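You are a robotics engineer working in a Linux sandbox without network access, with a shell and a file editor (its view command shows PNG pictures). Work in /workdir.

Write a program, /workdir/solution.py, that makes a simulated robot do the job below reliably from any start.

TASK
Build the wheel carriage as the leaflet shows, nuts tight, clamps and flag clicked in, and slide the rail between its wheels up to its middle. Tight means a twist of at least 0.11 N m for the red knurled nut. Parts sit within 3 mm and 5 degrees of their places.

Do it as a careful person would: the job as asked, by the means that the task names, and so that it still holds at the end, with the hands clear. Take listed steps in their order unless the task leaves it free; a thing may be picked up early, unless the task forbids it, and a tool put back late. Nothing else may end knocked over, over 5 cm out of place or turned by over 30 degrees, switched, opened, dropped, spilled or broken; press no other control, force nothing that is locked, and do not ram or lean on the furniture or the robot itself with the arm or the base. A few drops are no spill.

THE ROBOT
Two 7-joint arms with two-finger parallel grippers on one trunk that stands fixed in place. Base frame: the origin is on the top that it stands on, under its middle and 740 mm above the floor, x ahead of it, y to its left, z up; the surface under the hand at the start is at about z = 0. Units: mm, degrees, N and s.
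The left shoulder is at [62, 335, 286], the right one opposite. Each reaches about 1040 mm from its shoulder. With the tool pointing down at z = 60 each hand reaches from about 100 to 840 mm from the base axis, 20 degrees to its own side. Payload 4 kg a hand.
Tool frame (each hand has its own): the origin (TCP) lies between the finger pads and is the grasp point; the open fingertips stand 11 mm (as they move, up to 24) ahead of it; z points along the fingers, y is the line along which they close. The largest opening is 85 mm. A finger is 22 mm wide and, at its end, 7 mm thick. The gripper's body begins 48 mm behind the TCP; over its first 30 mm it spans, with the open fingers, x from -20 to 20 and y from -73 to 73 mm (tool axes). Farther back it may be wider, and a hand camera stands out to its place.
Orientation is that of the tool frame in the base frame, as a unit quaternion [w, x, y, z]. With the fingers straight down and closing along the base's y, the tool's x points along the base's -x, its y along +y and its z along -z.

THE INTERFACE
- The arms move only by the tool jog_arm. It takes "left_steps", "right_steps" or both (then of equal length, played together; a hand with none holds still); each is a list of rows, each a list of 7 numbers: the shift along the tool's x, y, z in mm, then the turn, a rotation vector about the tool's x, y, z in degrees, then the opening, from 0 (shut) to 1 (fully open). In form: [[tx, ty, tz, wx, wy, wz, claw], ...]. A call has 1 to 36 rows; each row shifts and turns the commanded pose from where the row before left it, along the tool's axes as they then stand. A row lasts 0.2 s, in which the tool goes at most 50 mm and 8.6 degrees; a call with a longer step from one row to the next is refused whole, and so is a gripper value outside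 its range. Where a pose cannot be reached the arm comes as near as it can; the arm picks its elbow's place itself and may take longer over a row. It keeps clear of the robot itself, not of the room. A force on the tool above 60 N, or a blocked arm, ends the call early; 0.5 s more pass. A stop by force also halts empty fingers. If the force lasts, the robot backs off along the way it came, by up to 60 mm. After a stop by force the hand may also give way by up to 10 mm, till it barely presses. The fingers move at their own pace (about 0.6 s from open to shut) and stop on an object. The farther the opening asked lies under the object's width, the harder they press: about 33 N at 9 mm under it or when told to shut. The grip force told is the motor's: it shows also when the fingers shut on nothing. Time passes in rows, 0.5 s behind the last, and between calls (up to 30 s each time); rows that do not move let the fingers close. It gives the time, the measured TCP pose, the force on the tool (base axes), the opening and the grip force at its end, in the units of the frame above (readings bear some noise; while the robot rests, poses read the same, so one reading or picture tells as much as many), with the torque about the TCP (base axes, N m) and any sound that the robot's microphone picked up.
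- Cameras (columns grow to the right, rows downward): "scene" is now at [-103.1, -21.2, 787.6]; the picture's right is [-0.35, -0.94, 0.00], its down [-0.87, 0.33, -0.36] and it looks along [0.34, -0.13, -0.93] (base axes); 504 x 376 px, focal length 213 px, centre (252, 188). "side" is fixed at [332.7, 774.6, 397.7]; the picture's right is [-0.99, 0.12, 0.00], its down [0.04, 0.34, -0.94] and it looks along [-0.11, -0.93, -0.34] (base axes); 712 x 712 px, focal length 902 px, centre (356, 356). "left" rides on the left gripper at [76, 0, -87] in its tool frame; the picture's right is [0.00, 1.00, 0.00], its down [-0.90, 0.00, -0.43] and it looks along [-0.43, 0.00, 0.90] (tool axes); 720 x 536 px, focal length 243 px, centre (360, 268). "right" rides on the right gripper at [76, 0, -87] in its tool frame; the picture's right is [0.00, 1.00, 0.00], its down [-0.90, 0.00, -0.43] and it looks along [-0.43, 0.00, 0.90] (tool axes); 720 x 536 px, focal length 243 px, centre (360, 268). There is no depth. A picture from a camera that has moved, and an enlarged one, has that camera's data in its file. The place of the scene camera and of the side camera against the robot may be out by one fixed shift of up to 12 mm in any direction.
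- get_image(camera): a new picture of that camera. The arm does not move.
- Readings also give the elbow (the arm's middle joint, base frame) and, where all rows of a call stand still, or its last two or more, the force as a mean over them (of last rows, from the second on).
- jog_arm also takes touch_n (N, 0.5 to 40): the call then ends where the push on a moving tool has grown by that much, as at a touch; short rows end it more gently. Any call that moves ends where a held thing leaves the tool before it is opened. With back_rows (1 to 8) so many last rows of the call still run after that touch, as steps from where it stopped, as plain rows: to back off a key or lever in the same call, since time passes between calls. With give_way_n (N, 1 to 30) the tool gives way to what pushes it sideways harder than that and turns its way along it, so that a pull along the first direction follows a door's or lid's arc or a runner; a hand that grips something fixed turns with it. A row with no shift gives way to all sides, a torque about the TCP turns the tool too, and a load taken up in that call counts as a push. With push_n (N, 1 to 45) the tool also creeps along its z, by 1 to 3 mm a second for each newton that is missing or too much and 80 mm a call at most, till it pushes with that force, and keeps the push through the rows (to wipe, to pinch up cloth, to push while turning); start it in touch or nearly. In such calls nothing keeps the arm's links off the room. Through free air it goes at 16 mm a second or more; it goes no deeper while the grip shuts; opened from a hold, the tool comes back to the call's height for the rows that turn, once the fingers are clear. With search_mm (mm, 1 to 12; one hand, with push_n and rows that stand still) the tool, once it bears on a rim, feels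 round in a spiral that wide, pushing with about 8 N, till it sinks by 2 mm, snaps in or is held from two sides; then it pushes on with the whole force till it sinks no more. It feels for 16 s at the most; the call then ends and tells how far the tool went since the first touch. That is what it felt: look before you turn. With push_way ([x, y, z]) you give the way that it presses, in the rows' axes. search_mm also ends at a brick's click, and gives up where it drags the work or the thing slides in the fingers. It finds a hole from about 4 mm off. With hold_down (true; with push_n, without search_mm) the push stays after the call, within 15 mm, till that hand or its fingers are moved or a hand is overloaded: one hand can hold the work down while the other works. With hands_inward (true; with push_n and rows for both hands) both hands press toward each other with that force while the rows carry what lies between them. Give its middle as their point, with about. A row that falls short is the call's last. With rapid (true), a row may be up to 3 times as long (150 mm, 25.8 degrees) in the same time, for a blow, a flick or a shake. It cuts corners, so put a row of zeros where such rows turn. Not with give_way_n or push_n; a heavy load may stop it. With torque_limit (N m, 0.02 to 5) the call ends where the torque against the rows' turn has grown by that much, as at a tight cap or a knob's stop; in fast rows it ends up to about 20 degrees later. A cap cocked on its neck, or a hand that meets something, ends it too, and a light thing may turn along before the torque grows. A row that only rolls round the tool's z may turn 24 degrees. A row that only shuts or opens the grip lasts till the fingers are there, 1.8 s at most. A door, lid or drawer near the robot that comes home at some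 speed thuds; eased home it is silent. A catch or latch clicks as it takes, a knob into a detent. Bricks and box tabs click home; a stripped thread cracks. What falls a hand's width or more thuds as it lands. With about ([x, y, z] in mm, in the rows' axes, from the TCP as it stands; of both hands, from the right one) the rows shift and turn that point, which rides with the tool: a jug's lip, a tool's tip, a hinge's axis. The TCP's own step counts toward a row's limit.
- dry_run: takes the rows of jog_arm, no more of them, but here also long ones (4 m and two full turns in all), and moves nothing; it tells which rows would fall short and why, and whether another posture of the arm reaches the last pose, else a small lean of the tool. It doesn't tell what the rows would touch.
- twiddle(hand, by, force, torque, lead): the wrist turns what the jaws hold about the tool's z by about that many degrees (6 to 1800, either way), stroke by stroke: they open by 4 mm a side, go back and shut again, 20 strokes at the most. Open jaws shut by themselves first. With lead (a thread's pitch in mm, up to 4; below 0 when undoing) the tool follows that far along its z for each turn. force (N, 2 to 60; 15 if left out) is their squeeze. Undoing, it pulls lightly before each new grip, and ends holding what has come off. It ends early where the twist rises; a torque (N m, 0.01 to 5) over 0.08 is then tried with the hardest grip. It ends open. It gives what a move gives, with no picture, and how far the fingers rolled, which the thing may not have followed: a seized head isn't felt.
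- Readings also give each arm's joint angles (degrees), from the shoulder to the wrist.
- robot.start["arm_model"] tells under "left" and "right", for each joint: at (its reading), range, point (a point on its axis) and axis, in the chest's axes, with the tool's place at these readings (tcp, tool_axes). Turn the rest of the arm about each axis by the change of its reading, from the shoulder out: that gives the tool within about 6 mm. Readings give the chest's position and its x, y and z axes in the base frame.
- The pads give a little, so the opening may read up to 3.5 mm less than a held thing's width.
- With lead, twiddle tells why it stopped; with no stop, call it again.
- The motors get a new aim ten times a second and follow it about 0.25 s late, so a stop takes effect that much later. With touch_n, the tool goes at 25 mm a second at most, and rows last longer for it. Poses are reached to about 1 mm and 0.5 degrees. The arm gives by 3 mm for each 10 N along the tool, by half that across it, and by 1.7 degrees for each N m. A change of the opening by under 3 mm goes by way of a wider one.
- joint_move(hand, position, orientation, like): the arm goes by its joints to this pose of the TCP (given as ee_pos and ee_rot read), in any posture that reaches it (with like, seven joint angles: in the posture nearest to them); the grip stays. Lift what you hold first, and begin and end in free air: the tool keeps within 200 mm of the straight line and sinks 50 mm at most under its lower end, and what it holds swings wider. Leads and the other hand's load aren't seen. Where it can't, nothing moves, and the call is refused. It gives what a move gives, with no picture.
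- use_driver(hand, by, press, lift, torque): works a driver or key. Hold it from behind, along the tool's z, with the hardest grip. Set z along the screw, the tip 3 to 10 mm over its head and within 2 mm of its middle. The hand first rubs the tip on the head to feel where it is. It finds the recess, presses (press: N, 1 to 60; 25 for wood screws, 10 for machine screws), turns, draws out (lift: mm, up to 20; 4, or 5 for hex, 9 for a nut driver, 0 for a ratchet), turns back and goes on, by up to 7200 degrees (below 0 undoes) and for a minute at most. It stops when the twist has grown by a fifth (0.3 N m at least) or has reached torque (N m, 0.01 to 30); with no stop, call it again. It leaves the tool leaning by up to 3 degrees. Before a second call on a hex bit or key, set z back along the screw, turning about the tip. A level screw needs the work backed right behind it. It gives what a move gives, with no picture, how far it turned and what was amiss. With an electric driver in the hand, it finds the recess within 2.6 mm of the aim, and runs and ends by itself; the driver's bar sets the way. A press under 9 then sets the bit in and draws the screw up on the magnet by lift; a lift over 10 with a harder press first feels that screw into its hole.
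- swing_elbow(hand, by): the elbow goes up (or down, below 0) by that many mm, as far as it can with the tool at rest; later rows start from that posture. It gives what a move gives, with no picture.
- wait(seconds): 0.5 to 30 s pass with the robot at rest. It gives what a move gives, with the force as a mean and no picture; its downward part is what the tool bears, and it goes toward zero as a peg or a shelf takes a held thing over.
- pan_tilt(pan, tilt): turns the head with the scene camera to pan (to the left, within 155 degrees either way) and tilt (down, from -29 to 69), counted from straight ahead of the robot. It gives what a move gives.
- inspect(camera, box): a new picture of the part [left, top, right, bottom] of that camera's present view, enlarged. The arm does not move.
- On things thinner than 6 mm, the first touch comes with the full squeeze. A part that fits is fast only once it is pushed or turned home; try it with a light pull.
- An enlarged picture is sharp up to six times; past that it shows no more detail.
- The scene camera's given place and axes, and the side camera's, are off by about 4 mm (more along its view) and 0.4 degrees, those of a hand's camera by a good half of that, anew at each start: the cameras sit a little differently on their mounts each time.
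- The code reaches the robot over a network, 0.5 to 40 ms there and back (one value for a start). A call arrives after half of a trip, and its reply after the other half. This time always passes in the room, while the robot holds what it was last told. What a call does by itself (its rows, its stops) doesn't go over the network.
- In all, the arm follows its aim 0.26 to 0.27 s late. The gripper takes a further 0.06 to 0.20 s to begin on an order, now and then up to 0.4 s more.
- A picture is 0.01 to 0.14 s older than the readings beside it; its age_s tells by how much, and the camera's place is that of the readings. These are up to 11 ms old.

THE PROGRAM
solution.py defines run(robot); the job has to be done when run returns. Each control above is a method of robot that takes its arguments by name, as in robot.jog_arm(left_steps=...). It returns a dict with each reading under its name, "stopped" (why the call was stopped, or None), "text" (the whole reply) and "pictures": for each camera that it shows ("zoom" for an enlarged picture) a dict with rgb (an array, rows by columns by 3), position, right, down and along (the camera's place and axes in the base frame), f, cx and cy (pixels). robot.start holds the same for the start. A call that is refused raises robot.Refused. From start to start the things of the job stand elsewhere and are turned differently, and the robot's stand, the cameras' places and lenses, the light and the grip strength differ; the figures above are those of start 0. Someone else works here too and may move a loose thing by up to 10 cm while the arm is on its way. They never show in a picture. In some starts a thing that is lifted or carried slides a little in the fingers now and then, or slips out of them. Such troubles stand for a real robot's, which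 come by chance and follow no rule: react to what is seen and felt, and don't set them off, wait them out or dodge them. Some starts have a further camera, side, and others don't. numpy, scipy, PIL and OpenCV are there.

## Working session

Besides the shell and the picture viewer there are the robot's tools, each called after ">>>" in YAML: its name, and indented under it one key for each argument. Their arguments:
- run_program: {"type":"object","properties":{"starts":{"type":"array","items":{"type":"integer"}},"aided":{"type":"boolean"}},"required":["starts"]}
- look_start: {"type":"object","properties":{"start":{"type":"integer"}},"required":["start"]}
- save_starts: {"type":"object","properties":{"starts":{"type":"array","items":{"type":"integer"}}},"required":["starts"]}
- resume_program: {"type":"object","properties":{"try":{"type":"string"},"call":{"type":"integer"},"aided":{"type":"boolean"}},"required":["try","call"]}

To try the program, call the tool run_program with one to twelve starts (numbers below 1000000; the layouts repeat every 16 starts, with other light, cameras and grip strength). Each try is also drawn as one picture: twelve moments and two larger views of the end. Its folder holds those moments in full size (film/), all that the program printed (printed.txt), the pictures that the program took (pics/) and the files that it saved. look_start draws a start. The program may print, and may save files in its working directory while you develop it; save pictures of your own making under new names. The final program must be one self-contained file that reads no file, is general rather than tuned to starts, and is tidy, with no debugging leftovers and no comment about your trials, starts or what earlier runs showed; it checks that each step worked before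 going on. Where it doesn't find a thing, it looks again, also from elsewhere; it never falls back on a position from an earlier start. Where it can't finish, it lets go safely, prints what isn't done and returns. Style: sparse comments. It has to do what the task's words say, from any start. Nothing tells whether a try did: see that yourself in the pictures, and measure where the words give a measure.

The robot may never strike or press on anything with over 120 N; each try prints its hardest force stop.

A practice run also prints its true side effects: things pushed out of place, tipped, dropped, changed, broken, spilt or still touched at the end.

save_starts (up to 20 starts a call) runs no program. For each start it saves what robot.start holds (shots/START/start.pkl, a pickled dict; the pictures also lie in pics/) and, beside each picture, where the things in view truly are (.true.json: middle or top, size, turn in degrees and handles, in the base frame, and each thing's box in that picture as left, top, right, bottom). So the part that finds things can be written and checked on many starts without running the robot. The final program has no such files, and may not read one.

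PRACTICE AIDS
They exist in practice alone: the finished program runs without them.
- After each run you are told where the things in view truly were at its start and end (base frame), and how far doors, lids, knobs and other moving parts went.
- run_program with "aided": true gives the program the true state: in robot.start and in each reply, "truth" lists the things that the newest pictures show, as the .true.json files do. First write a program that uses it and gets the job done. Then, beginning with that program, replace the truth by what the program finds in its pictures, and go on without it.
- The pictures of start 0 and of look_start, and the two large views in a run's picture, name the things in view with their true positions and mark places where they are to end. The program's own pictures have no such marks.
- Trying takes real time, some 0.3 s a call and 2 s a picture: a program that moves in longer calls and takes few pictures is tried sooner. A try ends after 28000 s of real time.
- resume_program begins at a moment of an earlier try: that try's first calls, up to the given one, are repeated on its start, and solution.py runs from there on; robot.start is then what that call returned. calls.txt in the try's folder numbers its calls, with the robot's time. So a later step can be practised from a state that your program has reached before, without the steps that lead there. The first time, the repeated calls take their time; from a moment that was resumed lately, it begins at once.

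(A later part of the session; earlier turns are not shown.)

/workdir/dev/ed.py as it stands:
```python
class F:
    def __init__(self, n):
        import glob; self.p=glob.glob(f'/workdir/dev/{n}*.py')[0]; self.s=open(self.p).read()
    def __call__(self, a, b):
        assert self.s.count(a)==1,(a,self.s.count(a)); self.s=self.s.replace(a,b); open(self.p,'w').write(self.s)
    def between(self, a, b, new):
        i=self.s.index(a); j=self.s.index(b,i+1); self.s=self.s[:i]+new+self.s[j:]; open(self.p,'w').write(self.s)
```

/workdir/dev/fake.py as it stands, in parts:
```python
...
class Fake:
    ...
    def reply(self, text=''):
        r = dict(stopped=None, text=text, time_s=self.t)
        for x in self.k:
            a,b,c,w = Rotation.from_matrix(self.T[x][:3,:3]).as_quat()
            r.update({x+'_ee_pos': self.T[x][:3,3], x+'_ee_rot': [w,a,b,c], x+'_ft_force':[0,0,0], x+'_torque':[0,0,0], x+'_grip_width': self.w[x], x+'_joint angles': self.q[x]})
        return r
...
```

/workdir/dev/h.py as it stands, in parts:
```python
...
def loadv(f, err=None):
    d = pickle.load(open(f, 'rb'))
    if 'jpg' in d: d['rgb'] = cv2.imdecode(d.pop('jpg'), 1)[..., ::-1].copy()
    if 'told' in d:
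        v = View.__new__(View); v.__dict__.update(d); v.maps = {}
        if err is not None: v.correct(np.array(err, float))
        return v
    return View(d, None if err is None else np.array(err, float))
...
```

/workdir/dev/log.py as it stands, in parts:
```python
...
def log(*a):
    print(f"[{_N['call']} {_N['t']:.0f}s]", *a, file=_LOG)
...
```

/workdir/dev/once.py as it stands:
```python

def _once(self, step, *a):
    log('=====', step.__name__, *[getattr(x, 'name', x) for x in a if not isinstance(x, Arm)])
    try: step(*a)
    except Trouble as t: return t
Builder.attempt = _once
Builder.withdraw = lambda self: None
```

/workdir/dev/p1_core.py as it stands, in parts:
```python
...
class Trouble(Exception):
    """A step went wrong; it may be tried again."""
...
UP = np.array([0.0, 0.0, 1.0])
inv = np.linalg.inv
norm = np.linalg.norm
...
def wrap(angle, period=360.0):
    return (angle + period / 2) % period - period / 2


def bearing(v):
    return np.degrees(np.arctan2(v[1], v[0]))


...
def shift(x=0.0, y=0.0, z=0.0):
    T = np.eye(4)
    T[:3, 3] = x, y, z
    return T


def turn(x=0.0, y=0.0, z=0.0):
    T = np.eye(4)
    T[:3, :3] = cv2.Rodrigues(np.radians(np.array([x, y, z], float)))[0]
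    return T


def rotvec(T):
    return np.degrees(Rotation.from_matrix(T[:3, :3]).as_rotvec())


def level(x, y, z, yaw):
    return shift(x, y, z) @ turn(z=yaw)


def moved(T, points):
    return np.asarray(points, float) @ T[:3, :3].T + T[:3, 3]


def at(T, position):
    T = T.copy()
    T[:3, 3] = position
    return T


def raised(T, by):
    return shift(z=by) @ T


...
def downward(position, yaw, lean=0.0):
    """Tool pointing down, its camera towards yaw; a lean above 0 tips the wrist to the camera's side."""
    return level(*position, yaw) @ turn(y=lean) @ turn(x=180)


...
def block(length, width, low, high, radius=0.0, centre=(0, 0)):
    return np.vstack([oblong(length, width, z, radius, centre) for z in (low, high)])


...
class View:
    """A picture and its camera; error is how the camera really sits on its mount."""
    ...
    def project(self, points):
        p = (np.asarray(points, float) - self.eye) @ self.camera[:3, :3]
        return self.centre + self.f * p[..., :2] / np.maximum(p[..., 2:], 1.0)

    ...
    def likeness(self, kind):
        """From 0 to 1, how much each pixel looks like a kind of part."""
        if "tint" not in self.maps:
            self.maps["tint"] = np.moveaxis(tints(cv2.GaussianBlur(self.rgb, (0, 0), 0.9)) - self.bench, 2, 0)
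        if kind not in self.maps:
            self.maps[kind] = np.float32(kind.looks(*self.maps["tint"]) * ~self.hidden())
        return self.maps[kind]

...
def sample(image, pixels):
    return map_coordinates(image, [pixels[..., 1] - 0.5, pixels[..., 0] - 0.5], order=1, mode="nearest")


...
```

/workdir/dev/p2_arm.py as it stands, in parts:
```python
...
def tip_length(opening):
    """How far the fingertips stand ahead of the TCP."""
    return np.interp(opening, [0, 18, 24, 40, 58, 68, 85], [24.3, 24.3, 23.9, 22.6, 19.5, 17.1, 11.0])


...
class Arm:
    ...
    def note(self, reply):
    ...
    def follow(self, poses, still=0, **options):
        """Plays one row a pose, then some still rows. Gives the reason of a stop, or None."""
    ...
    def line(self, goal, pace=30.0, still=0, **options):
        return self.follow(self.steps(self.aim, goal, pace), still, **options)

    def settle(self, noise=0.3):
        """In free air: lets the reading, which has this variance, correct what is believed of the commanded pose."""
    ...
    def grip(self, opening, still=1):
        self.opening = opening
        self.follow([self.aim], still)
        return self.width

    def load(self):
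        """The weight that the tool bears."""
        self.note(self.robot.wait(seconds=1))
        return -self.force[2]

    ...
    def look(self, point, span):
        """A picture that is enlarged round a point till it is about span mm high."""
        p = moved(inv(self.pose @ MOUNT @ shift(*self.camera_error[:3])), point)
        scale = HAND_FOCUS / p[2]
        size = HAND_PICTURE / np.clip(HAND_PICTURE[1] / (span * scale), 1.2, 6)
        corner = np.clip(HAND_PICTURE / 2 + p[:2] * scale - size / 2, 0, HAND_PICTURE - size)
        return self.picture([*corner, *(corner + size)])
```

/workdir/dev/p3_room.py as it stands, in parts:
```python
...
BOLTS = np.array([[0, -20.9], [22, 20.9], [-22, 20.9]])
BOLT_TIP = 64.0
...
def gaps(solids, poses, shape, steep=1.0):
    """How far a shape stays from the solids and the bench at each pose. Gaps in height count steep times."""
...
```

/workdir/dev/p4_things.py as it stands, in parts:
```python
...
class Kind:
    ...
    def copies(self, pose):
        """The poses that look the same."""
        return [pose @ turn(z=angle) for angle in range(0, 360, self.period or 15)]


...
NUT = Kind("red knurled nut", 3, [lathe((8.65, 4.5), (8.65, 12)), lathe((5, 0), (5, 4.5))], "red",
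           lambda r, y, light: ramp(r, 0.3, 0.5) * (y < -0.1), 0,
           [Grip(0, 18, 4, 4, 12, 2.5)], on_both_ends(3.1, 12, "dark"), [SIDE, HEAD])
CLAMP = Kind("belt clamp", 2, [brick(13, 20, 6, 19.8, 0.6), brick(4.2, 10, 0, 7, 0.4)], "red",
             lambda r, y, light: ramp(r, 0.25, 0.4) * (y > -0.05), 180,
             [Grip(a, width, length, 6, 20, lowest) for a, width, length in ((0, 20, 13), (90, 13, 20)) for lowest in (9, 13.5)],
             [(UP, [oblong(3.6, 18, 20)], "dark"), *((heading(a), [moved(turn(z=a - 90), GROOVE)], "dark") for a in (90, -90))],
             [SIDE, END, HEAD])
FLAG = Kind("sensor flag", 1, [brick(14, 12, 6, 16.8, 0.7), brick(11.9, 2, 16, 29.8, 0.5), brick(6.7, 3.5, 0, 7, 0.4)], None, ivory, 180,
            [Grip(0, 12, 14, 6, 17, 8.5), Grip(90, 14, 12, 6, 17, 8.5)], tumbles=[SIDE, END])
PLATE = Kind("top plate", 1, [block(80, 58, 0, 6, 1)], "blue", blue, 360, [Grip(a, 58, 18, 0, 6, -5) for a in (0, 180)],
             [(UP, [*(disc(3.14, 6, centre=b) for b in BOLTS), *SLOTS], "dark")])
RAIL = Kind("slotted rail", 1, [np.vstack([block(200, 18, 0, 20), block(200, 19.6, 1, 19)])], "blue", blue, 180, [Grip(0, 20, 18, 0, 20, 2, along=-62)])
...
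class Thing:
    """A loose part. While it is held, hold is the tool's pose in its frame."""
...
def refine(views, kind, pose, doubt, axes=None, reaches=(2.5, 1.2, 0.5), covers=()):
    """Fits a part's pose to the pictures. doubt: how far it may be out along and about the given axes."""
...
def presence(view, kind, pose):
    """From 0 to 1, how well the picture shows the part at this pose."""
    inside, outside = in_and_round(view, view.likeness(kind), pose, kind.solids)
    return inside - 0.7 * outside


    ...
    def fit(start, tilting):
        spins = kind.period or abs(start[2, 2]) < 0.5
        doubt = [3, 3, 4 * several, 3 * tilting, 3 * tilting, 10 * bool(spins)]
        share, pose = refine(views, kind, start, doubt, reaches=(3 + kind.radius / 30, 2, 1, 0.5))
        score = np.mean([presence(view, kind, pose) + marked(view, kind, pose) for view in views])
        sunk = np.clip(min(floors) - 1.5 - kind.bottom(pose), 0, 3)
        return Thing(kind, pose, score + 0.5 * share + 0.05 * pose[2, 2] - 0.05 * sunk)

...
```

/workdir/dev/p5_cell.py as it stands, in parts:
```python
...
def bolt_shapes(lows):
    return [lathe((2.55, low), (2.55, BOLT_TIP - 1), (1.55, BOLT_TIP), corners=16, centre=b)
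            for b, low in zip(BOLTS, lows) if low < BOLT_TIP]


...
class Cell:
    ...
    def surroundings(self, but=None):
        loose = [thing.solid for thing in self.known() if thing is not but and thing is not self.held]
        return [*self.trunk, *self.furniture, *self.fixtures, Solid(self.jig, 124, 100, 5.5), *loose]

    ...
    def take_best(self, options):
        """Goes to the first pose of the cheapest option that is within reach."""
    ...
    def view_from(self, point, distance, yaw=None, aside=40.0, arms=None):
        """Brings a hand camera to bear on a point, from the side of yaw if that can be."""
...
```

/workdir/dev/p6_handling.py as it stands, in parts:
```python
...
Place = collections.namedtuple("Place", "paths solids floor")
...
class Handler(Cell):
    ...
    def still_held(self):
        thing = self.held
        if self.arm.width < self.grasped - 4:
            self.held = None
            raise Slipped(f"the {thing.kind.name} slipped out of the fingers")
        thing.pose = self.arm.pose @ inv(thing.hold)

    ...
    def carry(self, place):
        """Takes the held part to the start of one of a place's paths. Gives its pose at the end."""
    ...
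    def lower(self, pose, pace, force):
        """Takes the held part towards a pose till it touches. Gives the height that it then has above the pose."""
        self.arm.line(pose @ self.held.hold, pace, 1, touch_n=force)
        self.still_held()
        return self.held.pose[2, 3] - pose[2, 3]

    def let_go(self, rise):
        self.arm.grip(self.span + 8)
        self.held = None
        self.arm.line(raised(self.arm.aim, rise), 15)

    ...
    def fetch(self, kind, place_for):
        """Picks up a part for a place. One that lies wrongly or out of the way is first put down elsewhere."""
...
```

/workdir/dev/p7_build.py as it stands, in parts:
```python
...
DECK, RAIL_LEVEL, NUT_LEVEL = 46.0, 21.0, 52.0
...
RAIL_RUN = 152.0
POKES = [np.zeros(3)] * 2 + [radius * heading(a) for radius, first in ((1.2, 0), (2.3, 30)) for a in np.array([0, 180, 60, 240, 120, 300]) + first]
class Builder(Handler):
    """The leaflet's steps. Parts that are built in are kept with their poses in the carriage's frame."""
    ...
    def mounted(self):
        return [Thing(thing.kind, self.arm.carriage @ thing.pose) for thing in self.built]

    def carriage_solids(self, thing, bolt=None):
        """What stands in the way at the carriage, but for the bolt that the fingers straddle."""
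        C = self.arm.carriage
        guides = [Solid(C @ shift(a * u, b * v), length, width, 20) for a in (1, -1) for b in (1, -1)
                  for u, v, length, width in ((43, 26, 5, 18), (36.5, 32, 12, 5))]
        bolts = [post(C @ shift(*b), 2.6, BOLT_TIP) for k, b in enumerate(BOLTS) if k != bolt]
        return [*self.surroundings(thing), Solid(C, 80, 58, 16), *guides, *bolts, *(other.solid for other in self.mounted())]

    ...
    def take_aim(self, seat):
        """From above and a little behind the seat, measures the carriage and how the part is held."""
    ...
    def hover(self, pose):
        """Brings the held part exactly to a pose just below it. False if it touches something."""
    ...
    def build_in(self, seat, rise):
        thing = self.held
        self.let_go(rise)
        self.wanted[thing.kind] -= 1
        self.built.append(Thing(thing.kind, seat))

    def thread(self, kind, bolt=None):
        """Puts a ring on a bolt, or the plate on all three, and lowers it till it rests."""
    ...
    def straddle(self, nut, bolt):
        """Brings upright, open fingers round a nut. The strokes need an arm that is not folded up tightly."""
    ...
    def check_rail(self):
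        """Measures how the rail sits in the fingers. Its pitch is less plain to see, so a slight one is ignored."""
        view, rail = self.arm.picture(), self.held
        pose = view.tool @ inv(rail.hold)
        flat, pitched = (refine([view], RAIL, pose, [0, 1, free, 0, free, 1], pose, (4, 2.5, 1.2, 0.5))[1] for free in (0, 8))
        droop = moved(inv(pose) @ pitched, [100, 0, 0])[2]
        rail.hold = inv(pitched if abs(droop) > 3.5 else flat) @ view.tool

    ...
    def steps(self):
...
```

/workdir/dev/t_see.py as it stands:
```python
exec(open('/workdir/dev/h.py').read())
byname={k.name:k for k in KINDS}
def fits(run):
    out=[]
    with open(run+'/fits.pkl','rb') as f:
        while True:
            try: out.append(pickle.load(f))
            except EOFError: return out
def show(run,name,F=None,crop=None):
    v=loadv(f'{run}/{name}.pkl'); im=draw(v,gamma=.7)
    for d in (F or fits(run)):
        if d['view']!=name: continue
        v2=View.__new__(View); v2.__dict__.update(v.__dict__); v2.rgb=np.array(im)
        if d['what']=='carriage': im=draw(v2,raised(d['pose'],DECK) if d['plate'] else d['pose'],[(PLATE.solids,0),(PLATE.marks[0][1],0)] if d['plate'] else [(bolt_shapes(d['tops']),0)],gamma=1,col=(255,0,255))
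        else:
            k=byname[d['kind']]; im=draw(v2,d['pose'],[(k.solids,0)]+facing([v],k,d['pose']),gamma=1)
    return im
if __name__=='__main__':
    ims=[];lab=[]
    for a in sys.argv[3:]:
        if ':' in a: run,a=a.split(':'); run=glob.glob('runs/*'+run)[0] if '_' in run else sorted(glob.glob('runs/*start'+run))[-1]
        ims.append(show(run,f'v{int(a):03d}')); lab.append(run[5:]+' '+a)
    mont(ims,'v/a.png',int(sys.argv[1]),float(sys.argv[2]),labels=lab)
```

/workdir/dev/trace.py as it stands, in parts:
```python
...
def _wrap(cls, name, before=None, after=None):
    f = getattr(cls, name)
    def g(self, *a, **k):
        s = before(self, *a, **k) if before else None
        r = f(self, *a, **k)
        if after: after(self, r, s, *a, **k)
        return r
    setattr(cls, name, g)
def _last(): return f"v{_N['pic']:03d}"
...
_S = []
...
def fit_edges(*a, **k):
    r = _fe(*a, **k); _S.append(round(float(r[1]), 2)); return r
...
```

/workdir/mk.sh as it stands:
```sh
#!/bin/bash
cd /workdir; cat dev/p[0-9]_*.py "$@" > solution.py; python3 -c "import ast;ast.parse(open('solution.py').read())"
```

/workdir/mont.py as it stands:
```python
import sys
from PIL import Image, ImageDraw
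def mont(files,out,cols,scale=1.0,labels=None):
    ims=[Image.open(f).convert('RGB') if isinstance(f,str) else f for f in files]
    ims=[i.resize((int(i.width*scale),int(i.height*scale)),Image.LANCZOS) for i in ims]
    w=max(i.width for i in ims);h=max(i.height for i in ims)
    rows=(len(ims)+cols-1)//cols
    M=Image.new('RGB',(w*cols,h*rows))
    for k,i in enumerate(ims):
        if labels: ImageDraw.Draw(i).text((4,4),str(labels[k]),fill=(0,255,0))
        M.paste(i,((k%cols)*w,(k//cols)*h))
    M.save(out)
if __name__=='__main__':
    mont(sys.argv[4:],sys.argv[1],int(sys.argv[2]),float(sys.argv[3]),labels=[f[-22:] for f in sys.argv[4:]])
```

```bash
cd /workdir && cat > /tmp/a.py <<'EOF'
exec(open('/workdir/dev/h.py').read())
import types
for f in sorted(glob.glob('shots/*/start.pkl'),key=lambda f:int(f.split('/')[1])):
    s=pickle.load(open(f,'rb')); out=[]
    for side in ('left','right'):
        a=Arm(types.SimpleNamespace(start=s),side); v=View(s['pictures'][side]); d=inv(a.pose)@v.tool
        out+= [d[:3,3],rotvec(d),round(v.f,1)]
    print(f.split('/')[1],*out)
EOF
python3 /tmp/a.py
cat > /tmp/b.py <<'EOF'
import re,glob,numpy as np
P=[None,None,0,180,60,240,120,300,30,210,90,270,150,330]
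for run in sorted(glob.glob('/workdir/runs/02[06]_start*')):
    res={'left':[],'right':[]};n=0
    for l in open(run+'/log.txt'):
        if m:=re.search(r'best (left|right) .* yaw (-?\d+) swing \d+ open None',l): side,yaw=m[1],int(m[2]);n=0
        if m:=re.search(r'lower to 58.0 f6: \+(-?[\d.]+)',l):
            if float(m[1])<2.5: res[side].append(n if n<2 else f"<{(P[n]-yaw)%360}>")
            n+=1
    print(run[-11:],'L',*res['left'],' R',*res['right'])
EOF
python3 /tmp/b.py
```

```text
0 [-0.45 -0.63  0.24] [0.01 0.03 0.01] 243.4 [ 0.34  0.09 -0.06] [ 0.02  0.07 -0.06] 243.4
1 [0.57 0.59 0.48] [-0.   -0.02  0.01] 243.4 [-0.32  0.14 -0.2 ] [0.01 0.04 0.03] 243.4
2 [-0.2   1.01  0.19] [0.06 0.06 0.  ] 243.4 [ 0.   -0.31  0.4 ] [ 0.04  0.   -0.08] 243.4
3 [ 0.27 -0.46  0.09] [ 0.03 -0.08  0.01] 243.4 [-0.05  0.36 -0.23] [ 0.02 -0.1   0.01] 243.4
4 [ 0.3  -0.81 -0.21] [0.02 0.06 0.14] 243.4 [0.1 0.1 0. ] [0.   0.   0.15] 243.4
5 [ 0.48 -0.89 -0.12] [ 0.07 -0.01  0.06] 243.4 [-0.11  0.16  0.21] [0.05 0.04 0.02] 243.4
6 [-0.98  0.31  0.22] [0.05 0.01 0.01] 243.4 [ 0.26 -0.15 -0.04] [ 0.08 -0.03  0.06] 243.4
7 [-0.57  0.21  0.33] [-0.02  0.02  0.09] 243.4 [ 0.34 -0.52  0.03] [0.   0.02 0.09] 243.4
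8 [0.61 0.33 0.03] [ 0.09 -0.01  0.02] 243.4 [-0.16  0.06 -0.25] [ 0.13 -0.04  0.02] 243.4
9 [1.06 0.15 0.05] [0.07 0.04 0.03] 243.4 [-0.14 -0.04 -0.05] [0.06 0.04 0.04] 243.4
10 [1.13 0.33 0.21] [-0.09  0.08  0.01] 243.4 [0.18 0.26 0.26] [-0.07  0.12 -0.04] 243.4
11 [-0.18 -0.49  0.42] [-0.01  0.01 -0.07] 243.4 [ 0.09 -0.   -0.31] [-0.   -0.   -0.07] 243.4
12 [ 0.93 -0.49  0.11] [0.02 0.08 0.05] 243.4 [ 0.2   0.31 -0.02] [0.03 0.06 0.04] 243.4
13 [-0.43 -0.74  0.34] [0.02 0.11 0.09] 243.4 [ 0.56 -0.06 -0.05] [-0.02  0.15  0.02] 243.4
14 [-0.6   0.21 -0.1 ] [-0.03  0.    0.03] 243.4 [ 0.15 -0.08  0.14] [-0.04  0.03  0.04] 243.4
15 [ 0.62 -0.78  0.04] [ 0.03 -0.    0.14] 243.4 [-0.05  0.29 -0.04] [-0.   -0.03  0.08] 243.4
020_start33 L 0 0 0 0 <150>  R <135> <152> 0 0 0 0 0 0
020_start41 L 0 0 0 0 0 0  R 0 0 <194> 0 0 0 0
020_start43 L <120> 1 <180> <120> <180> 0 0 0 <225> 0 1 0 <254>  R
020_start44 L <180> 0 <239> 0 0  R <195> 0 0 0 0 0 <28>
026_start50 L <180> <180> 0 1 <241> 0 <180> <240> 0  R 0 1 0 0
026_start53 L 0 0 0 0 0 0 0  R 0 0 0 0 0 0
026_start54 L 0 0 0 0 0 0 0 0 0  R 0 <30> 1 0
026_start57 L 0 0 0 0 0 0  R 0 0 0 0 <195> 1 0
026_start58 L 0 0 0 0 0  R 0 0 0 0 0 0 0 0
026_start60 L <180> <180> <179> 1 <180> 1 <300>  R 0 0 0 0 0 0
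026_start61 L 0 0 0 0 0 0 0 0  R 0 0 0 0
026_start62 L <240> 0 1 <180> <120> 0 <150> 0 <210> 0 <210> 1 0  R
```

```bash
cd /workdir && cat > /tmp/a.py <<'EOF'
exec(open('/workdir/dev/h.py').read())
import re
for run in sorted(glob.glob('runs/026_start*')):
    go={}
    for l in open(run+'/log.txt'):
        if m:=re.search(r'\[(\d+) \d+s\] go (left|right) \[(.*?)\].*True off \[(.*?)\]',l):
            go[int(m[1])]=(m[2],np.array(m[3].split(),float),np.array(m[4].split(),float))
    D={'left':[],'right':[]}
    for f in sorted(glob.glob(run+'/v*.pkl')):
        d=pickle.load(open(f,'rb'))
        if d['call']-1 in go:
            side,g,off=go[d['call']-1]; D[side].append((d['tool'][:3,3]-g-off,d['tool'][:3,:3]))
    for side,rows in D.items():
        if len(rows)<8: continue
        A=np.vstack([np.c_[np.eye(3),R][:, :5] for _,R in rows]); b=np.concatenate([e for e,_ in rows])
        x=np.linalg.lstsq(A,b,rcond=None)[0]
        print(run[-7:],side,len(rows),'base',x[:3],'tool',x[3:],'res',(b-A@x).std().round(2))
EOF
python3 /tmp/a.py
```

```text
start50 left 30 base [ 0.22 -0.96 -0.1 ] tool [ 0.03 -0.03] res 0.16
start50 right 8 base [-0.24  0.32  0.12] tool [-0.1   0.05] res 0.11
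start53 left 31 base [ 0.03  0.99 -0.13] tool [0.03 0.1 ] res 0.14
start53 right 9 base [ 0.07 -0.27  0.01] tool [0.   0.13] res 0.13
start54 left 16 base [-0.81  0.21 -0.08] tool [0.02 0.  ] res 0.14
start54 right 26 base [0.19 0.13 0.03] tool [-0.06 -0.06] res 0.17
start57 left 13 base [-0.88  0.37 -0.12] tool [-0.02 -0.07] res 0.18
start57 right 27 base [0.31 0.03 0.04] tool [ 0.05 -0.05] res 0.16
start58 left 9 base [ 0.5   0.58 -0.13] tool [-0.01  0.06] res 0.17
start58 right 35 base [ 0.06 -0.28 -0.04] tool [-0.03  0.06] res 0.15
start60 left 19 base [ 0.98 -0.28 -0.04] tool [0.   0.06] res 0.15
start60 right 24 base [-0.27 -0.24  0.04] tool [0.03 0.1 ] res 0.15
start61 left 203 base [-0.88  0.03 -0.14] tool [ 0.04 -0.02] res 0.18
start61 right 16 base [0.38 0.01 0.02] tool [ 0.07 -0.05] res 0.14
start62 left 36 base [ 0.96 -0.52 -0.14] tool [0.04 0.01] res 0.15
start62 right 12 base [-0.17 -0.01  0.03] tool [-0.02  0.01] res 0.17
```

```bash
cd /workdir && cat > /tmp/e.py <<'EOF'
exec(open('/workdir/dev/ed.py').read())
f=F('p2')
f("        self.camera_error = np.zeros(6)\n","        self.camera_error, self.bias, self.pictures = np.zeros(6), np.zeros(3), 0\n")
f("""        self.pose = shift(*reply[self.side + "_ee_pos"]) @""","""        self.pose = shift(*reply[self.side + "_ee_pos"] + self.bias) @""")
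f("""        self.force = np.array(reply[self.side + "_ft_force"])
        self.torque = np.array(reply[self.side + "_torque"])
""","""        self.force = np.array(reply[self.side + "_ft_force"])
""")
f("position=T[:3, 3].tolist(), orientation=[w, x, y, z],\n                                            like=","position=(T[:3, 3] - self.bias).tolist(),\n                                            orientation=[w, x, y, z], like=")
f.between("    def load(self):","    def unwind","")
f("""        view.bench = self.bench
        return view
""","""        view.bench = self.bench
        self.agree_with(view)
        return view

    def agree_with(self, view):
        \"\"\"The readings are off from the camera's place by a small fixed shift, which is averaged out of them.\"\"\"
        self.pictures += 1
        step = np.clip(view.tool[:3, 3] - self.pose[:3, 3], -1.5, 1.5) / min(self.pictures, 8)
        self.bias, self.pose, self.aim = self.bias + step, shift(*step) @ self.pose, shift(*step) @ self.aim
""")
f=F('p7')
f.between("    def measure_carriage(","        if share < 0.15:",'''    def covers(self):
        """The bodies that hide the top plate's edges or blend with them."""
        things = [thing for thing in self.mounted() if thing.kind in (NUT, CLAMP, FLAG, RAIL)]
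        return [body for thing in things + [self.held] * bool(self.held) for body in thing.bodies]

    def measure_carriage(self, views, by_plate):
        """The carriage only rests in the jig and shifts a little, so it is measured before each part."""
        old = self.arm.carriage
        if by_plate:
            share, deck = refine(views, PLATE, raised(old, DECK), [1, 1, 0, 0, 0, 1.5], covers=self.covers())
            new = raised(deck, -DECK)
        else:
            x, share = fit_edges(views, [(bolt_shapes(self.tops), "light")], lambda x: old @ level(*x[:2], 0, x[2]),
                                 np.zeros(3), (1.5, 0.8, 0.5), lambda x: 0.4 * x / [1, 1, 1.5], self.held.bodies)
            new = old @ level(*x[:2], 0, x[2])
''')
f("self.measure_carriage(view, thing.kind in (CLAMP, FLAG))","self.measure_carriage([view], thing.kind in (CLAMP, FLAG))")
f("self.measure_carriage(arm.look(moved(arm.carriage, [0, 0, 55]), 95), True)","self.measure_carriage([arm.look(moved(arm.carriage, [0, 0, 55]), 95)], True)")
f.between("    def feel_in(","    def build_in",'''    def has_caught(self):
        """Draws the held part up a little. If the carriage comes along, the part is fast in it and is lowered again."""
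        arm, deck = self.arm, raised(self.arm.carriage, DECK)
        arm.line(raised(arm.aim, 6), 2, 2)
        self.still_held()
        if self.held.kind not in (NUT, CLAMP, FLAG):
            return False
        view = arm.look(deck[:3, 3], 110)
        _, seen = max((refine([view], PLATE, raised(deck, lift), [1, 1, 2, 2, 2, 1.5], covers=self.covers()) for lift in (0, 5)),
                      key=lambda fit: fit[0])
        caught = moved(inv(seen), self.held.middle)[2] < moved(inv(deck), self.held.middle)[2] - 2.5
        if caught:
            arm.line(raised(arm.aim, -6), 1, 1, touch_n=4)
        return caught

    def feel_in(self, seat):
        """Lowers the held part above its seat, and round it, till it slips over the bolt's tip. None if it catches there."""
        for k, aside in enumerate(POKES):
            if k < 2:
                self.take_aim(seat)
            mouth = shift(*aside) @ raised(self.arm.carriage @ seat, BOLT_TIP - seat[2, 3])
            if self.hover(raised(mouth, 3)) and self.lower(raised(mouth, -6), 1.5, 6) < 2.5:
                return shift(*aside) @ self.arm.carriage @ seat
            if self.has_caught():
                return None
        raise Trouble(f"the {self.held.kind.name} does not go in")

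    def push_home(self, pose, slack):
        """Lowers a part on its bolt till it rests no more than slack above a pose."""
        for aside in POKES[1:5]:
            if self.lower(shift(*aside * 0.6) @ raised(pose, -3), 2 if self.held.kind is NUT else 4, 7) < 3 + slack:
                return
            self.arm.line(raised(self.arm.aim, 2))
        if self.lower(pose, 2, 7) > 7 and not self.has_caught():
            raise Trouble(f"the {self.held.kind.name} sticks on its bolt")

''')
f.between("        pose = self.feel_in(seat)\n","        for k in range(3) if bolt",'''        if (pose := self.feel_in(seat)) is not None:
            self.push_home(pose, 7 if kind is NUT else 2)
        if kind is NUT:
            self.build_in(at(seat, [*seat[:2, 3], self.held.pose[2, 3]]), 0)
        else:
            self.build_in(seat, 80 - seat[2, 3])
''')
f("""        if caught:
            arm.line(raised(arm.aim, -6), 1, 1, touch_n=4)
""","""        if caught:
            self.lower(raised(self.held.pose, -7), 1, 4)
""")
f.between("    def tighten(","        while not tight",'''    def screw_on(self, bolt):
        """Puts a nut on a bolt and turns it down to the plate."""
        if self.tops[bolt] < BOLT_TIP:
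            self.thread(NUT, bolt)
        nut = self.built[-1]
        self.straddle(nut, bolt)
        arm, pose = self.arm, self.arm.carriage @ nut.pose
        if presence(arm.look(pose[:3, 3], 60), NUT, pose) < 0.2:
            self.built.pop()
            self.wanted[NUT] += 1
            self.tops[bolt] = NUT_LEVEL
            raise Trouble("the nut did not stay on its bolt")
        self.tighten(nut, bolt)

    def tighten(self, nut, bolt):
        arm, tight = self.arm, False
''')
f("""        for k in range(3):
            steps += [(f"put a nut on {bolts[k]}", self.thread, NUT, k), (f"tighten the nut on {bolts[k]}", self.tighten, k)]
""","""        steps += [(f"screw a nut tight on {bolts[k]}", self.screw_on, k) for k in range(3)]
""")
f.between("            arm.snapped, free = False, arm.load()","            arm.line(raised(arm.aim, 10), 5)",'''            arm.snapped = False
            self.lower(raised(mouth, -2), 1, 3)
            if not arm.snapped:
                arm.follow([arm.aim] * 3, push_n=force, search_mm=4, push_way=(-arm.aim[2, :3]).tolist())
                arm.note(self.robot.wait(seconds=1))
            if arm.snapped or self.has_caught():
                self.carriage_height = 78
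                return self.build_in(seat, 45)
''')
f("till it snaps. A part that is fast would lift the carriage.","till it snaps.")
f.between("    def slide_rail(","    def steps(",'''    def guide_rail(self, seat, stations):
        """Takes the held rail along its line through some stations. Tells whether it got to the last."""
        for along in stations:
            goal = seat @ shift(along)
            self.lower(goal, 3, 7)
            if norm(self.held.pose[:3, 3] - goal[:3, 3]) > 8:
                return False
            self.arm.settle()
        return True

    def seat_rail(self):
        """Presses the rail towards the pair of wheels, lest it drop out of one of them, and lets go."""
        arm = self.arm
        arm.line(shift(*4 * arm.carriage[:3, 1]) @ arm.aim, 1, 1, touch_n=3)
        self.let_go(45)

    def rail_seats(self):
        """The rail's place, either way round. The carriage lines up with the jig when it is pressed into its guides."""
        return RAIL.copies(at(self.jig, self.arm.carriage[:3, 3] + RAIL_LEVEL * UP))

    def slide_rail(self):
        """Slides the rail in between the wheels without letting go, for it would tip on the way."""
        def place_for(thing):
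            paths = [[T @ shift(-RAIL_RUN, 0, 30), T @ shift(-RAIL_RUN), T] for T in self.rail_seats()]
            body = np.c_[RAIL.skin, np.zeros(len(RAIL.skin))]
            paths = [path for path in paths if gaps(self.surroundings(thing), path, body).min() > 2]
            if not paths:
                raise Trouble("there is no room for the rail")
            return Place(paths, self.carriage_solids(thing), None)

        self.fetch(RAIL, place_for)
        arm, rail = self.arm, self.held
        home = self.carry(place_for(rail))
        for aside in ((0, 0), (0, 1.5), (0, -1.5), (1.2, 0), (-1.2, 0), (0, 3), (0, -3), (0, 4.5)):
            self.check_rail()
            seat = home @ shift(0, *aside)
            self.hover(seat @ shift(-RAIL_RUN))
            if self.guide_rail(seat, (-105, -50, -4, 0)):
                self.wanted[RAIL] = 0
                self.built.append(Thing(RAIL, inv(arm.carriage) @ home))
                return self.seat_rail()
            arm.line(seat @ shift(-RAIL_RUN) @ rail.hold, 6)
        raise Trouble("the rail does not go in between the wheels")

    def see_rail(self):
        """The rail's pose, from pictures taken on both its sides."""
        arm, views = self.arm, []
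        middle = moved(arm.carriage, [0, 0, 40])
        for side in (90, -90):
            if self.view_from(middle, 150, bearing(arm.carriage[:2, 0]) + side, 0, [arm]):
                views.append(arm.look(middle, 210))
        if len(views) < 2:
            raise Trouble("the rail cannot be looked at")
        self.measure_carriage(views, True)
        u = np.arange(-140, 140, 0.2)
        lines = moved(arm.carriage, [[[x, v, RAIL_LEVEL + 19] for x in u] for v in range(-8, 9, 2)])
        blue = np.sort(sample(views[-1].likeness(RAIL), views[-1].project(lines)), 0)[-3] > 0.5
        if not blue.any() or abs(np.ptp(u[blue]) - RAIL.size[0]) > 10:
            raise Trouble("the rail is not to be seen in the carriage")
        middle = arm.carriage @ shift(u[blue][[0, -1]].mean(), 0, RAIL_LEVEL + 9)
        fits = [refine(views, RAIL, middle @ turn(y=pitch) @ shift(*-RAIL.middle), [6, 2, 3, 0, 5, 3], middle, (6, 4, 2.5, 1.2, 0.5),
                       [moved(arm.carriage, block(82, 60, 16, 52))]) for pitch in (-4, 0, 4)]
        return max(fits, key=lambda fit: fit[0])[1]

    def centre_rail(self):
        """Takes the rail by one end and sets it right till it lies level, its middle between the wheels."""
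        arm, hold = self.arm, downward([-64, 0, 2 + tip_length(20)], 0)
        for _ in range(4):
            seen = self.see_rail()
            off = inv(raised(arm.carriage, RAIL_LEVEL)) @ seen
            along, _, height = moved(off, RAIL.middle) - RAIL.middle
            if abs(along) < 1.7 and height > -2.4 and norm(rotvec(off)) < 3:
                return
            paths = [[raised(T, 45), T, min(self.rail_seats(), key=lambda seat: norm(rotvec(inv(seat) @ T)))] for T in RAIL.copies(seen)]
            ways = self.ways(paths, hold, 34, self.carriage_solids(None)[:-1], 0)
            best = self.take_best([way._replace(opening=34) for way in ways if way.arm is arm])
            if best is None or arm.line(best.poses[1], 5, 2, touch_n=4):
                raise Trouble("the rail's end cannot be reached")
            arm.settle()
            arm.line(best.poses[1])
            self.span = arm.grip(0)
            arm.follow(arm.steps(arm.aim, best.poses[2], 1, 0.7), 2, touch_n=10)
            self.seat_rail()
        raise Trouble("the rail does not stay level at its middle")

''')
f=F('trace')
f("_wrap(Arm, 'load', after=lambda a, r, s: log('load', r, a.snapped))\n","_wrap(Builder, 'has_caught', lambda c: _S.clear(), lambda c, r, s: log('caught', _last(), r, _S[:]))\n")
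f("log('see rail', _last(), r[:3, 3], rotvec(r))","log('see rail', _last(), moved(inv(c.arm.carriage) @ r, RAIL.middle), rotvec(inv(c.arm.carriage) @ r), _S[-3:], 'C-jig', (inv(c.jig) @ c.arm.carriage)[:2, 3], round(wrap(bearing((inv(c.jig) @ c.arm.carriage)[:2, 0]), 180), 1))")
f("c.jig[:2,3], a.camera_error))","c.jig[:2,3], a.camera_error, 'bias', a.bias))")
EOF
python3 /tmp/e.py && grep -n "torque\|\.force" dev/p*.py | head; cat > /tmp/a.py <<'EOF'
exec(open('/workdir/dev/t_see.py').read().split("if __name__")[0])
for run in sorted(glob.glob('runs/026_start*'))[:8]:
    F=fits(run); out=[]
    holds={d['view']:d for d in F if d['what']=='hold'}
    for d in F:
        if d['what']=='carriage' and d['view'] in holds and holds[d['view']]['kind'] in ('red knurled nut','belt clamp','sensor flag'):
            h=holds[d['view']]; v=loadv(f"{run}/{d['view']}.pkl"); held=Thing(byname[h['kind']],h['pose'])
            cov=held.bodies+[moved(d['pose']@shift(*b,52),s) for b,t in zip(BOLTS,d['tops']) if t>60 for s in NUT.solids]
            r=[]
            for true_lift in (0,4,6):
                deck=raised(d['pose'],DECK-true_lift)
                sh,seen=max((refine([v],PLATE,raised(deck,l),[1,1,2,2,2,1.5],covers=cov) for l in (0,5)),key=lambda f:f[0])
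                r.append(round(float(moved(inv(deck),held.middle)[2]-moved(inv(seen),held.middle)[2]),1))
            out.append((h['kind'][-4:],*r))
    print(run[-7:],*out[::2])
EOF
python3 /tmp/a.py
```

```text
dev/p2_arm.py:64:        self.force = np.array(reply[self.side + "_ft_force"])
dev/p7_build.py:187:            reply = arm.note(self.robot.twiddle(hand=arm.side, by=1800, lead=0.8, torque=0.17))
dev/p7_build.py:188:            tight = "torque asked for" in (reply["stopped"] or "")
start50 (' nut', 0.2, 4.1, 6.0) (' nut', -0.2, 3.8, 5.7) ('flag', 0.5, 4.1, 6.0) ('lamp', -0.3, 3.7, 5.7)
start53 (' nut', 0.2, 4.3, 6.1) (' nut', -0.4, 3.5, 5.6) ('lamp', 0.2, 3.9, 6.0)
start54 (' nut', -0.4, 3.6, 5.6) (' nut', -0.1, 3.7, 5.8) (' nut', -1.0, 3.0, 5.0) ('lamp', -0.0, 3.9, 5.8)
start57 (' nut', -0.5, 3.6, 5.6) (' nut', -1.0, 2.2, 4.9) (' nut', -0.9, 3.2, 5.2) ('lamp', -0.4, 3.5, 5.4)
start58 (' nut', -0.4, 3.7, 5.6) (' nut', -0.2, 3.8, 5.8) ('lamp', -0.1, 3.8, 5.9)
start60 (' nut', -0.8, 2.7, 5.1) (' nut', -0.1, 3.9, 5.9) (' nut', -0.6, 3.4, 5.4) ('lamp', 0.1, 5.1, 7.1)
start61 (' nut', -1.4, 2.6, 4.6) (' nut', -1.6, 2.4, 4.4)
start62 (' nut', 0.3, 4.4, 6.3) (' nut', -0.7, 3.3, 5.4) (' nut', -2.1, 1.9, 3.9) ('lamp', 0.0, 3.9, 5.5)
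```

```bash
cd /workdir && cat > /tmp/e.py <<'EOF'
exec(open('/workdir/dev/ed.py').read())
f=F('p2')
f("""        self.force = np.array(reply[self.side + "_ft_force"])
""","")
F('p7')("self.held.middle)[2] - 2.5","self.held.middle)[2] - 2.2")
F('trace')("'F', c.arm.force,","'F', np.array(c.arm.reply.get(c.arm.side + '_ft_force')),")
EOF
python3 /tmp/e.py; cat > dev/x8.py <<'EOF'
def _pose(c, name):
    a = c.arm; T = inv(a.carriage) @ a.pose
    log(name, 'hand', T[:3, 3], 'yaw %.1f' % wrap(bearing(T[:2, 0]), 180), 'F', np.array(a.reply[a.side + '_ft_force']) @ a.carriage[:3, :3], a.reply['stopped'] and 'STOP')
_lg = Builder.let_go
def _let(self, rise):
    _pose(self, 'let go'); _lg(self, rise)
Builder.let_go = _let
def _exp(self):
    self.slide_rail()
    arm = self.arm
    home = min(self.rail_seats(), key=lambda s: norm(rotvec(inv(s) @ arm.carriage @ self.built[-1].pose)))
    side = np.sign(home[:3, 1] @ arm.carriage[:3, 1])
    hold = downward([-62, 0, 2 + tip_length(20)], 0)
    for dv, dyaw, dz, dpitch, push in ((-1, -0.5, 0, 0, 0), (-1, -0.5, 0, 0, 1), (0, -1, 1, 0.7, 1), (1, 0.7, -1, 0, 1), (0, 0, 1, 1, 0), (0, 0, 1, 1, 1)):
        self.centre_rail()
        seen = min(RAIL.copies(_seen[0]), key=lambda s: norm(rotvec(inv(s) @ home)))
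        arm.opening = 34
        self.go(raised(seen, 45) @ hold)
        arm.line(seen @ hold, 5, 2)
        self.span = self.grasped = arm.grip(0)
        self.held = Thing(RAIL, seen); self.held.hold = hold
        arm.line(home @ hold, 1)
        arm.line(home @ shift(-RAIL_RUN) @ hold, 10)
        log('TEST', dv, dyaw, dz, dpitch, push)
        self.check_rail()
        seat = home @ shift(0, side * dv, dz)
        self.held.hold = turn(z=-side * dyaw) @ turn(y=-dpitch) @ at(self.held.hold, [0, 0, 0]); self.held.hold = at(self.held.hold, hold[:3, 3])
        self.hover(seat @ shift(-RAIL_RUN))
        ok = self.guide_rail(seat, (-105, -50, -4, 0))
        _pose(self, f'in {ok}')
        if not ok:
            self.held.hold = hold
            arm.line(home @ shift(-RAIL_RUN) @ hold, 6); self.hover(home @ shift(-RAIL_RUN)); log('again', self.guide_rail(home, (-105, -50, -4, 0)))
        self.seat_rail() if push else self.let_go(45)
    self.centre_rail()
_seen = [None]
_wrap(Builder, 'see_rail', after=lambda c, r, s: _seen.__setitem__(0, r))
Builder.steps = lambda self: [('exp', self._exp)]
Builder._exp = _exp
EOF
./mk.sh dev/log.py dev/trace.py dev/resume.py dev/once.py dev/x8.py
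```

```text
(no output)
```

>>> resume_program:
  try: "020_start43"
  call: 461

```text
start 43: the program ran to its end; ended at 1597 s after 268 calls; force stops 0; side effects: none; picture: runs/027_start43/film.png
truly, at the start (base frame, mm): round spacer middle [254.0, -108.0, 5.0], turned -107.0 degrees; guide wheel middle [268.0, 113.0, 5.0], turned 113.0 degrees; round spacer middle [277.0, 163.0, 5.0], turned -10.0 degrees; round spacer middle [276.0, 308.0, 5.0], turned -95.0 degrees; guide wheel middle [353.0, 181.0, 5.0], turned -117.0 degrees; round spacer middle [205.0, 116.0, 5.0], turned 49.0 degrees; guide wheel middle [322.0, 234.0, 5.0], turned -90.0 degrees; round spacer middle [436.0, 188.0, 5.0], turned -179.0 degrees; hex spacer middle [105.0, 35.0, 5.0], turned -6.0 degrees; top plate middle [356.0, -164.0, 18.0], turned -96.0 degrees; slotted rail middle [427.0, 43.0, 10.0], turned -87.0 degrees; red knurled nut middle [127.0, -78.0, 6.0], turned -93.0 degrees; red knurled nut middle [197.0, -95.0, 6.0], turned 15.0 degrees; red knurled nut middle [149.0, -221.0, 6.0], turned 20.0 degrees; belt clamp middle [334.0, -227.0, 16.0], turned -96.0 degrees; belt clamp middle [287.0, -253.0, 7.0], turned 77.0 degrees
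truly, at the end (base frame, mm): round spacer middle [267.0, 32.0, 21.0], turned -65.0 degrees; guide wheel middle [224.0, 10.0, 31.0], turned 155.0 degrees; round spacer middle [267.0, 32.0, 41.0], turned -32.0 degrees; guide wheel middle [267.0, -12.0, 31.0], turned 32.0 degrees; guide wheel middle [267.0, 32.0, 31.0], turned -65.0 degrees; hex spacer middle [224.0, 10.0, 21.0], turned 106.0 degrees; top plate middle [246.0, 10.0, 49.0], turned -89.0 degrees; slotted rail middle [246.0, 11.0, 30.0], turned 89.0 degrees; red knurled nut middle [266.0, -12.0, 59.0], turned -87.0 degrees; red knurled nut middle [225.0, 10.0, 59.0], turned 19.0 degrees; red knurled nut middle [266.0, 32.0, 59.0], turned 27.0 degrees; belt clamp middle [334.0, -227.0, 16.0], turned -96.0 degrees; belt clamp middle [287.0, -253.0, 7.0], turned 77.0 degrees; sensor flag middle [368.0, -248.0, 21.0], turned -96.0 degrees; carriage plate middle [245.0, 10.0, 37.0], turned -90.0 degrees; clamp holder middle [352.0, -204.0, 8.0], turned -96.0 degrees
729 calls 1597 s; real 657 []
```

```bash
cd /workdir; grep -v " go \|jump\|best\|dry" runs/027_start43/log.txt | cut -c1-170
```

```text
[461 0s] ===== _exp
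[466 1114s] examine v001 True rail [427.2  42.1  10. ] tilt 0 yaw 93 sc 2.22
[473 1124s] picked v002 slotted rail w 20.2 20.2 hold [62.5  0.  15.9] r [-0.  0. -0.]
[481 1136s] rail hold v003 [-0.  -0.1 -0. ] [-0. -0. -0.]
[482 1138s] lower to 21.0 f6: +-0.7 side [0.6 0.2] F [ 1.   0.1 -0.8] 
[483 1139s] lower to 21.0 f6: +-0.2 side [ 0.7 -0.7] F [-1.2 -0.3 -2. ] 
[485 1144s] lower to 21.0 f7: +0.0 side [-0.1  0. ] F [ 0.2 -0.9 -1.2] 
[486 1149s] lower to 21.0 f7: +0.0 side [-1.2 -0.9] F [ 0.5 -0.4 -1.3] 
[487 1153s] lower to 21.0 f7: +0.6 side [-1.2 -0.8] F [ 0.4  0.6 -2.3] 
[488 1154s] lower to 21.0 f7: +0.5 side [-0.5 -0.8] F [ 0.1  0.2 -0.9] 
[497 1168s] carriage v005 [-1.   0.8] -0.6deg [0.73]
[497 1168s] see rail v005 [ 0.7 -0.3 29.7] [ 0.  -1.   1.2] [0.5, 0.5, 0.5] C-jig [-1.1  0.8] -0.1
[509 1194s] TEST -1 -0.5 0 0 0
[510 1194s] rail hold v006 [0.  0.2 0. ] [ 0.  -0.   0.1]
[511 1195s] lower to 21.0 f6: +0.2 side [0.4 0.1] F [ 0.3 -0.9  0.3] 
[512 1196s] lower to 21.0 f6: +-1.1 side [-0.5 -0. ] F [0.3 0.5 0.8] 
[514 1200s] lower to 21.0 f7: +-0.3 side [ 1.  -0.3] F [-1.2 -0.5  0.1] 
[515 1205s] lower to 21.0 f7: +0.7 side [1.1 0.3] F [-1.   0.2  0.6] 
[516 1209s] lower to 21.0 f7: +-0.5 side [ 1.5 -0.3] F [-0.5 -0.7 -0.5] 
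[517 1210s] lower to 21.0 f7: +-0.4 side [ 1.5 -0. ] F [ 0.   0.3 -0.4] 
[517 1210s] in True hand [63.  -0.2 46.7] yaw -0.6 F [-0.3 -0.  -0.4] None
[525 1222s] carriage v008 [ 0.6 -0.6] 1.4deg [0.72]
[525 1222s] see rail v008 [ 0.2  0.2 30. ] [-0.  -0.5 -0.8] [0.5, 0.5, 0.5] C-jig [-0.5  0.2] 1.3
[537 1248s] TEST -1 -0.5 0 0 1
[538 1248s] rail hold v009 [0. 0. 0.] [-0. -0. -0.]
[539 1249s] lower to 21.0 f6: +-0.6 side [-1.1 -1.2] F [0.3 0.2 0.1] 
[540 1250s] lower to 21.0 f6: +-1.2 side [ 0.1 -0.3] F [ 0.4  0.  -0.4] 
[542 1255s] lower to 21.0 f7: +1.9 side [ 0.1 -0.5] F [-0.3  0.4 -1.9] 
[543 1259s] lower to 21.0 f7: +-0.5 side [ 0.7 -1.2] F [ 0.6 -0.1 -0.9] 
[544 1263s] lower to 21.0 f7: +-0.1 side [ 1.5 -0. ] F [-2.7 -0.8  0.9] 
[545 1264s] lower to 21.0 f7: +-0.1 side [ 1.5 -0.4] F [-1.1 -0.2 -0.4] 
[545 1264s] in True hand [62.8 -0.9 47. ] yaw -1.6 F [ 0.2 -1.1 -0.4] None
[554 1278s] carriage v011 [-0.5  0.7] -1.1deg [0.68]
[554 1278s] see rail v011 [ 0.4 -0.2 29.6] [ 0.  -0.5  0.5] [0.5, 0.5, 0.5] C-jig [-1.   0.9] 0.2
[566 1304s] TEST 0 -1 1 0.7 1
[567 1304s] rail hold v012 [0. 0. 0.] [-0.   0.  -0.1]
[568 1305s] lower to 22.0 f6: +-1.1 side [-0.6 -1.4] F [-0.1 -0.2 -0.4] 
[569 1306s] lower to 22.0 f6: +0.0 side [-0.9 -0.5] F [ 0.2  0.1 -0.2] 
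[571 1311s] lower to 22.0 f7: +1.1 side [-0.5 -0.8] F [-2.9 -0.9 -0.9] 
[572 1315s] lower to 22.0 f7: +0.9 side [-0.3 -1.9] F [-2.4 -3.1  0.3] 
[573 1319s] lower to 22.0 f7: +0.5 side [-0.4 -1.8] F [-7.1 -4.1  3.5] 
[574 1320s] lower to 22.0 f7: +0.4 side [-0.3  0.8] F [-5.2 -3.   1.6] 
[574 1320s] in True hand [62.  -1.  48.7] yaw -0.8 F [ 3.  -5.2  1.6] None
[583 1334s] carriage v014 [ 1.3 -0.4] -0.0deg [0.74]
[583 1334s] see rail v014 [-1.6 -0.3 33.3] [-0.   0.4 -0.1] [0.49, 0.49, 0.49] C-jig [0.3 0.6] 0.2
[595 1360s] TEST 1 0.7 -1 0 1
[596 1360s] rail hold v015 [ 0.  -0.1  0. ] [-0.  0. -0.]
[597 1361s] lower to 20.0 f6: +-1.4 side [0.1 0.3] F [-0.2 -0.4 -0.3] 
[598 1362s] lower to 20.0 f6: +-0.7 side [ 0.4 -0. ] F [-0.2  0.  -0.4] 
[600 1367s] lower to 20.0 f7: +0.6 side [-0.9 -0.1] F [0.4 1.1 0.2] 
[601 1371s] lower to 20.0 f7: +1.2 side [ 0.6 -0.9] F [ 0.3  0.  -0.4] 
[602 1375s] lower to 20.0 f7: +1.7 side [-0.1  0.8] F [0.  0.6 0.2] 
[603 1376s] lower to 20.0 f7: +1.2 side [-0.2  0.6] F [-1.   1.3 -0.1] 
[603 1376s] in True hand [60.9  0.2 47.5] yaw 0.6 F [-1.3 -1.  -0.1] None
[612 1390s] carriage v017 [-1.3  0.1] 0.2deg [0.69]
[612 1390s] see rail v017 [ 0.5 -0.4 29.8] [-0.   0.1 -0. ] [0.5, 0.5, 0.5] C-jig [-1.   0.6] 0.3
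[624 1416s] TEST 0 0 1 1 0
[625 1416s] rail hold v018 [ 0.  -0.2  0. ] [-0.  -0.  -0.2]
[626 1417s] lower to 22.0 f6: +-1.0 side [-0.7  1.2] F [-0.5  0.3 -0.6] 
[627 1418s] lower to 22.0 f6: +-0.6 side [-0.6  0.1] F [ 0.8 -0.6 -1.5] 
[629 1423s] lower to 22.0 f7: +0.7 side [ 0.4 -0.6] F [-1.7 -0.8 -0.9] 
[630 1427s] lower to 22.0 f7: +-0.3 side [ 0.2 -4.2] F [-1.2 -4.  -0.9] 
[631 1431s] lower to 22.0 f7: +-0.3 side [0.5 1.5] F [ 0.4 -2.7 -1.6] 
[632 1432s] lower to 22.0 f7: +-0.3 side [-0.4  1.2] F [ 2.2 -1.9 -1.8] 
[632 1432s] in True hand [61.6 -1.5 47.9] yaw -0.4 F [ 1.9  2.2 -1.8] None
[640 1445s] carriage v020 [ 1.1 -0.5] -0.1deg [0.74]
[640 1445s] see rail v020 [-2.4 -0.7 33.6] [-0.   0.9 -0.2] [0.48, 0.48, 0.48] C-jig [0.1 0.1] 0.2
[660 1477s] carriage v022 [0.6 0.8] 0.0deg [0.67]
[660 1477s] see rail v022 [-2.1 -0.7 32.3] [-0.  -0.2 -0.2] [0.5, 0.5, 0.5] C-jig [0.8 0.9] 0.2
[680 1508s] carriage v024 [-0.6 -0.1] -0.3deg [0.71]
[680 1508s] see rail v024 [ 0.3 -0.8 32.2] [-0.  -0.4 -0.2] [0.51, 0.51, 0.51] C-jig [0.2 0.8] -0.0
[692 1533s] TEST 0 0 1 1 1
[693 1533s] rail hold v025 [-0.  0.  0.] [-0.  0.  0.]
[694 1534s] lower to 22.0 f6: +-0.6 side [-0.1  1. ] F [-0.1 -0.5 -0.3] 
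[695 1535s] lower to 22.0 f6: +0.8 side [0.3 0.2] F [0.1 0.7 0.5] 
[697 1540s] lower to 22.0 f7: +-0.8 side [ 0.  -1.6] F [ 0.6 -0.3  0.1] 
[698 1545s] lower to 22.0 f7: +-0.5 side [-0.7 -1.7] F [ 0.  -3.  -0.1] 
[699 1549s] lower to 22.0 f7: +1.5 side [-1.  -0.8] F [ 1.8 -0.5 -0.8] 
[700 1550s] lower to 22.0 f7: +1.1 side [-0.  -1.4] F [ 1.3 -0.1 -1.4] 
[700 1550s] in True hand [63.1 -0.6 49.3] yaw 0.2 F [ 0.1  1.3 -1.4] None
[709 1565s] carriage v027 [-0.6 -0.4] 0.9deg [0.69]
[709 1565s] see rail v027 [ 0.3 -0.1 29.5] [ 0.  -4.2  0.6] [0.5, 0.5, 0.5] C-jig [-0.4  0.4] 0.9
[729 1597s] carriage v029 [ 0.2 -0. ] -0.1deg [0.74]
[729 1597s] see rail v029 [-0.6  0.2 30. ] [-0.1  0.8 -1.7] [0.49, 0.49, 0.49] C-jig [-0.2  0.4] 0.8
```

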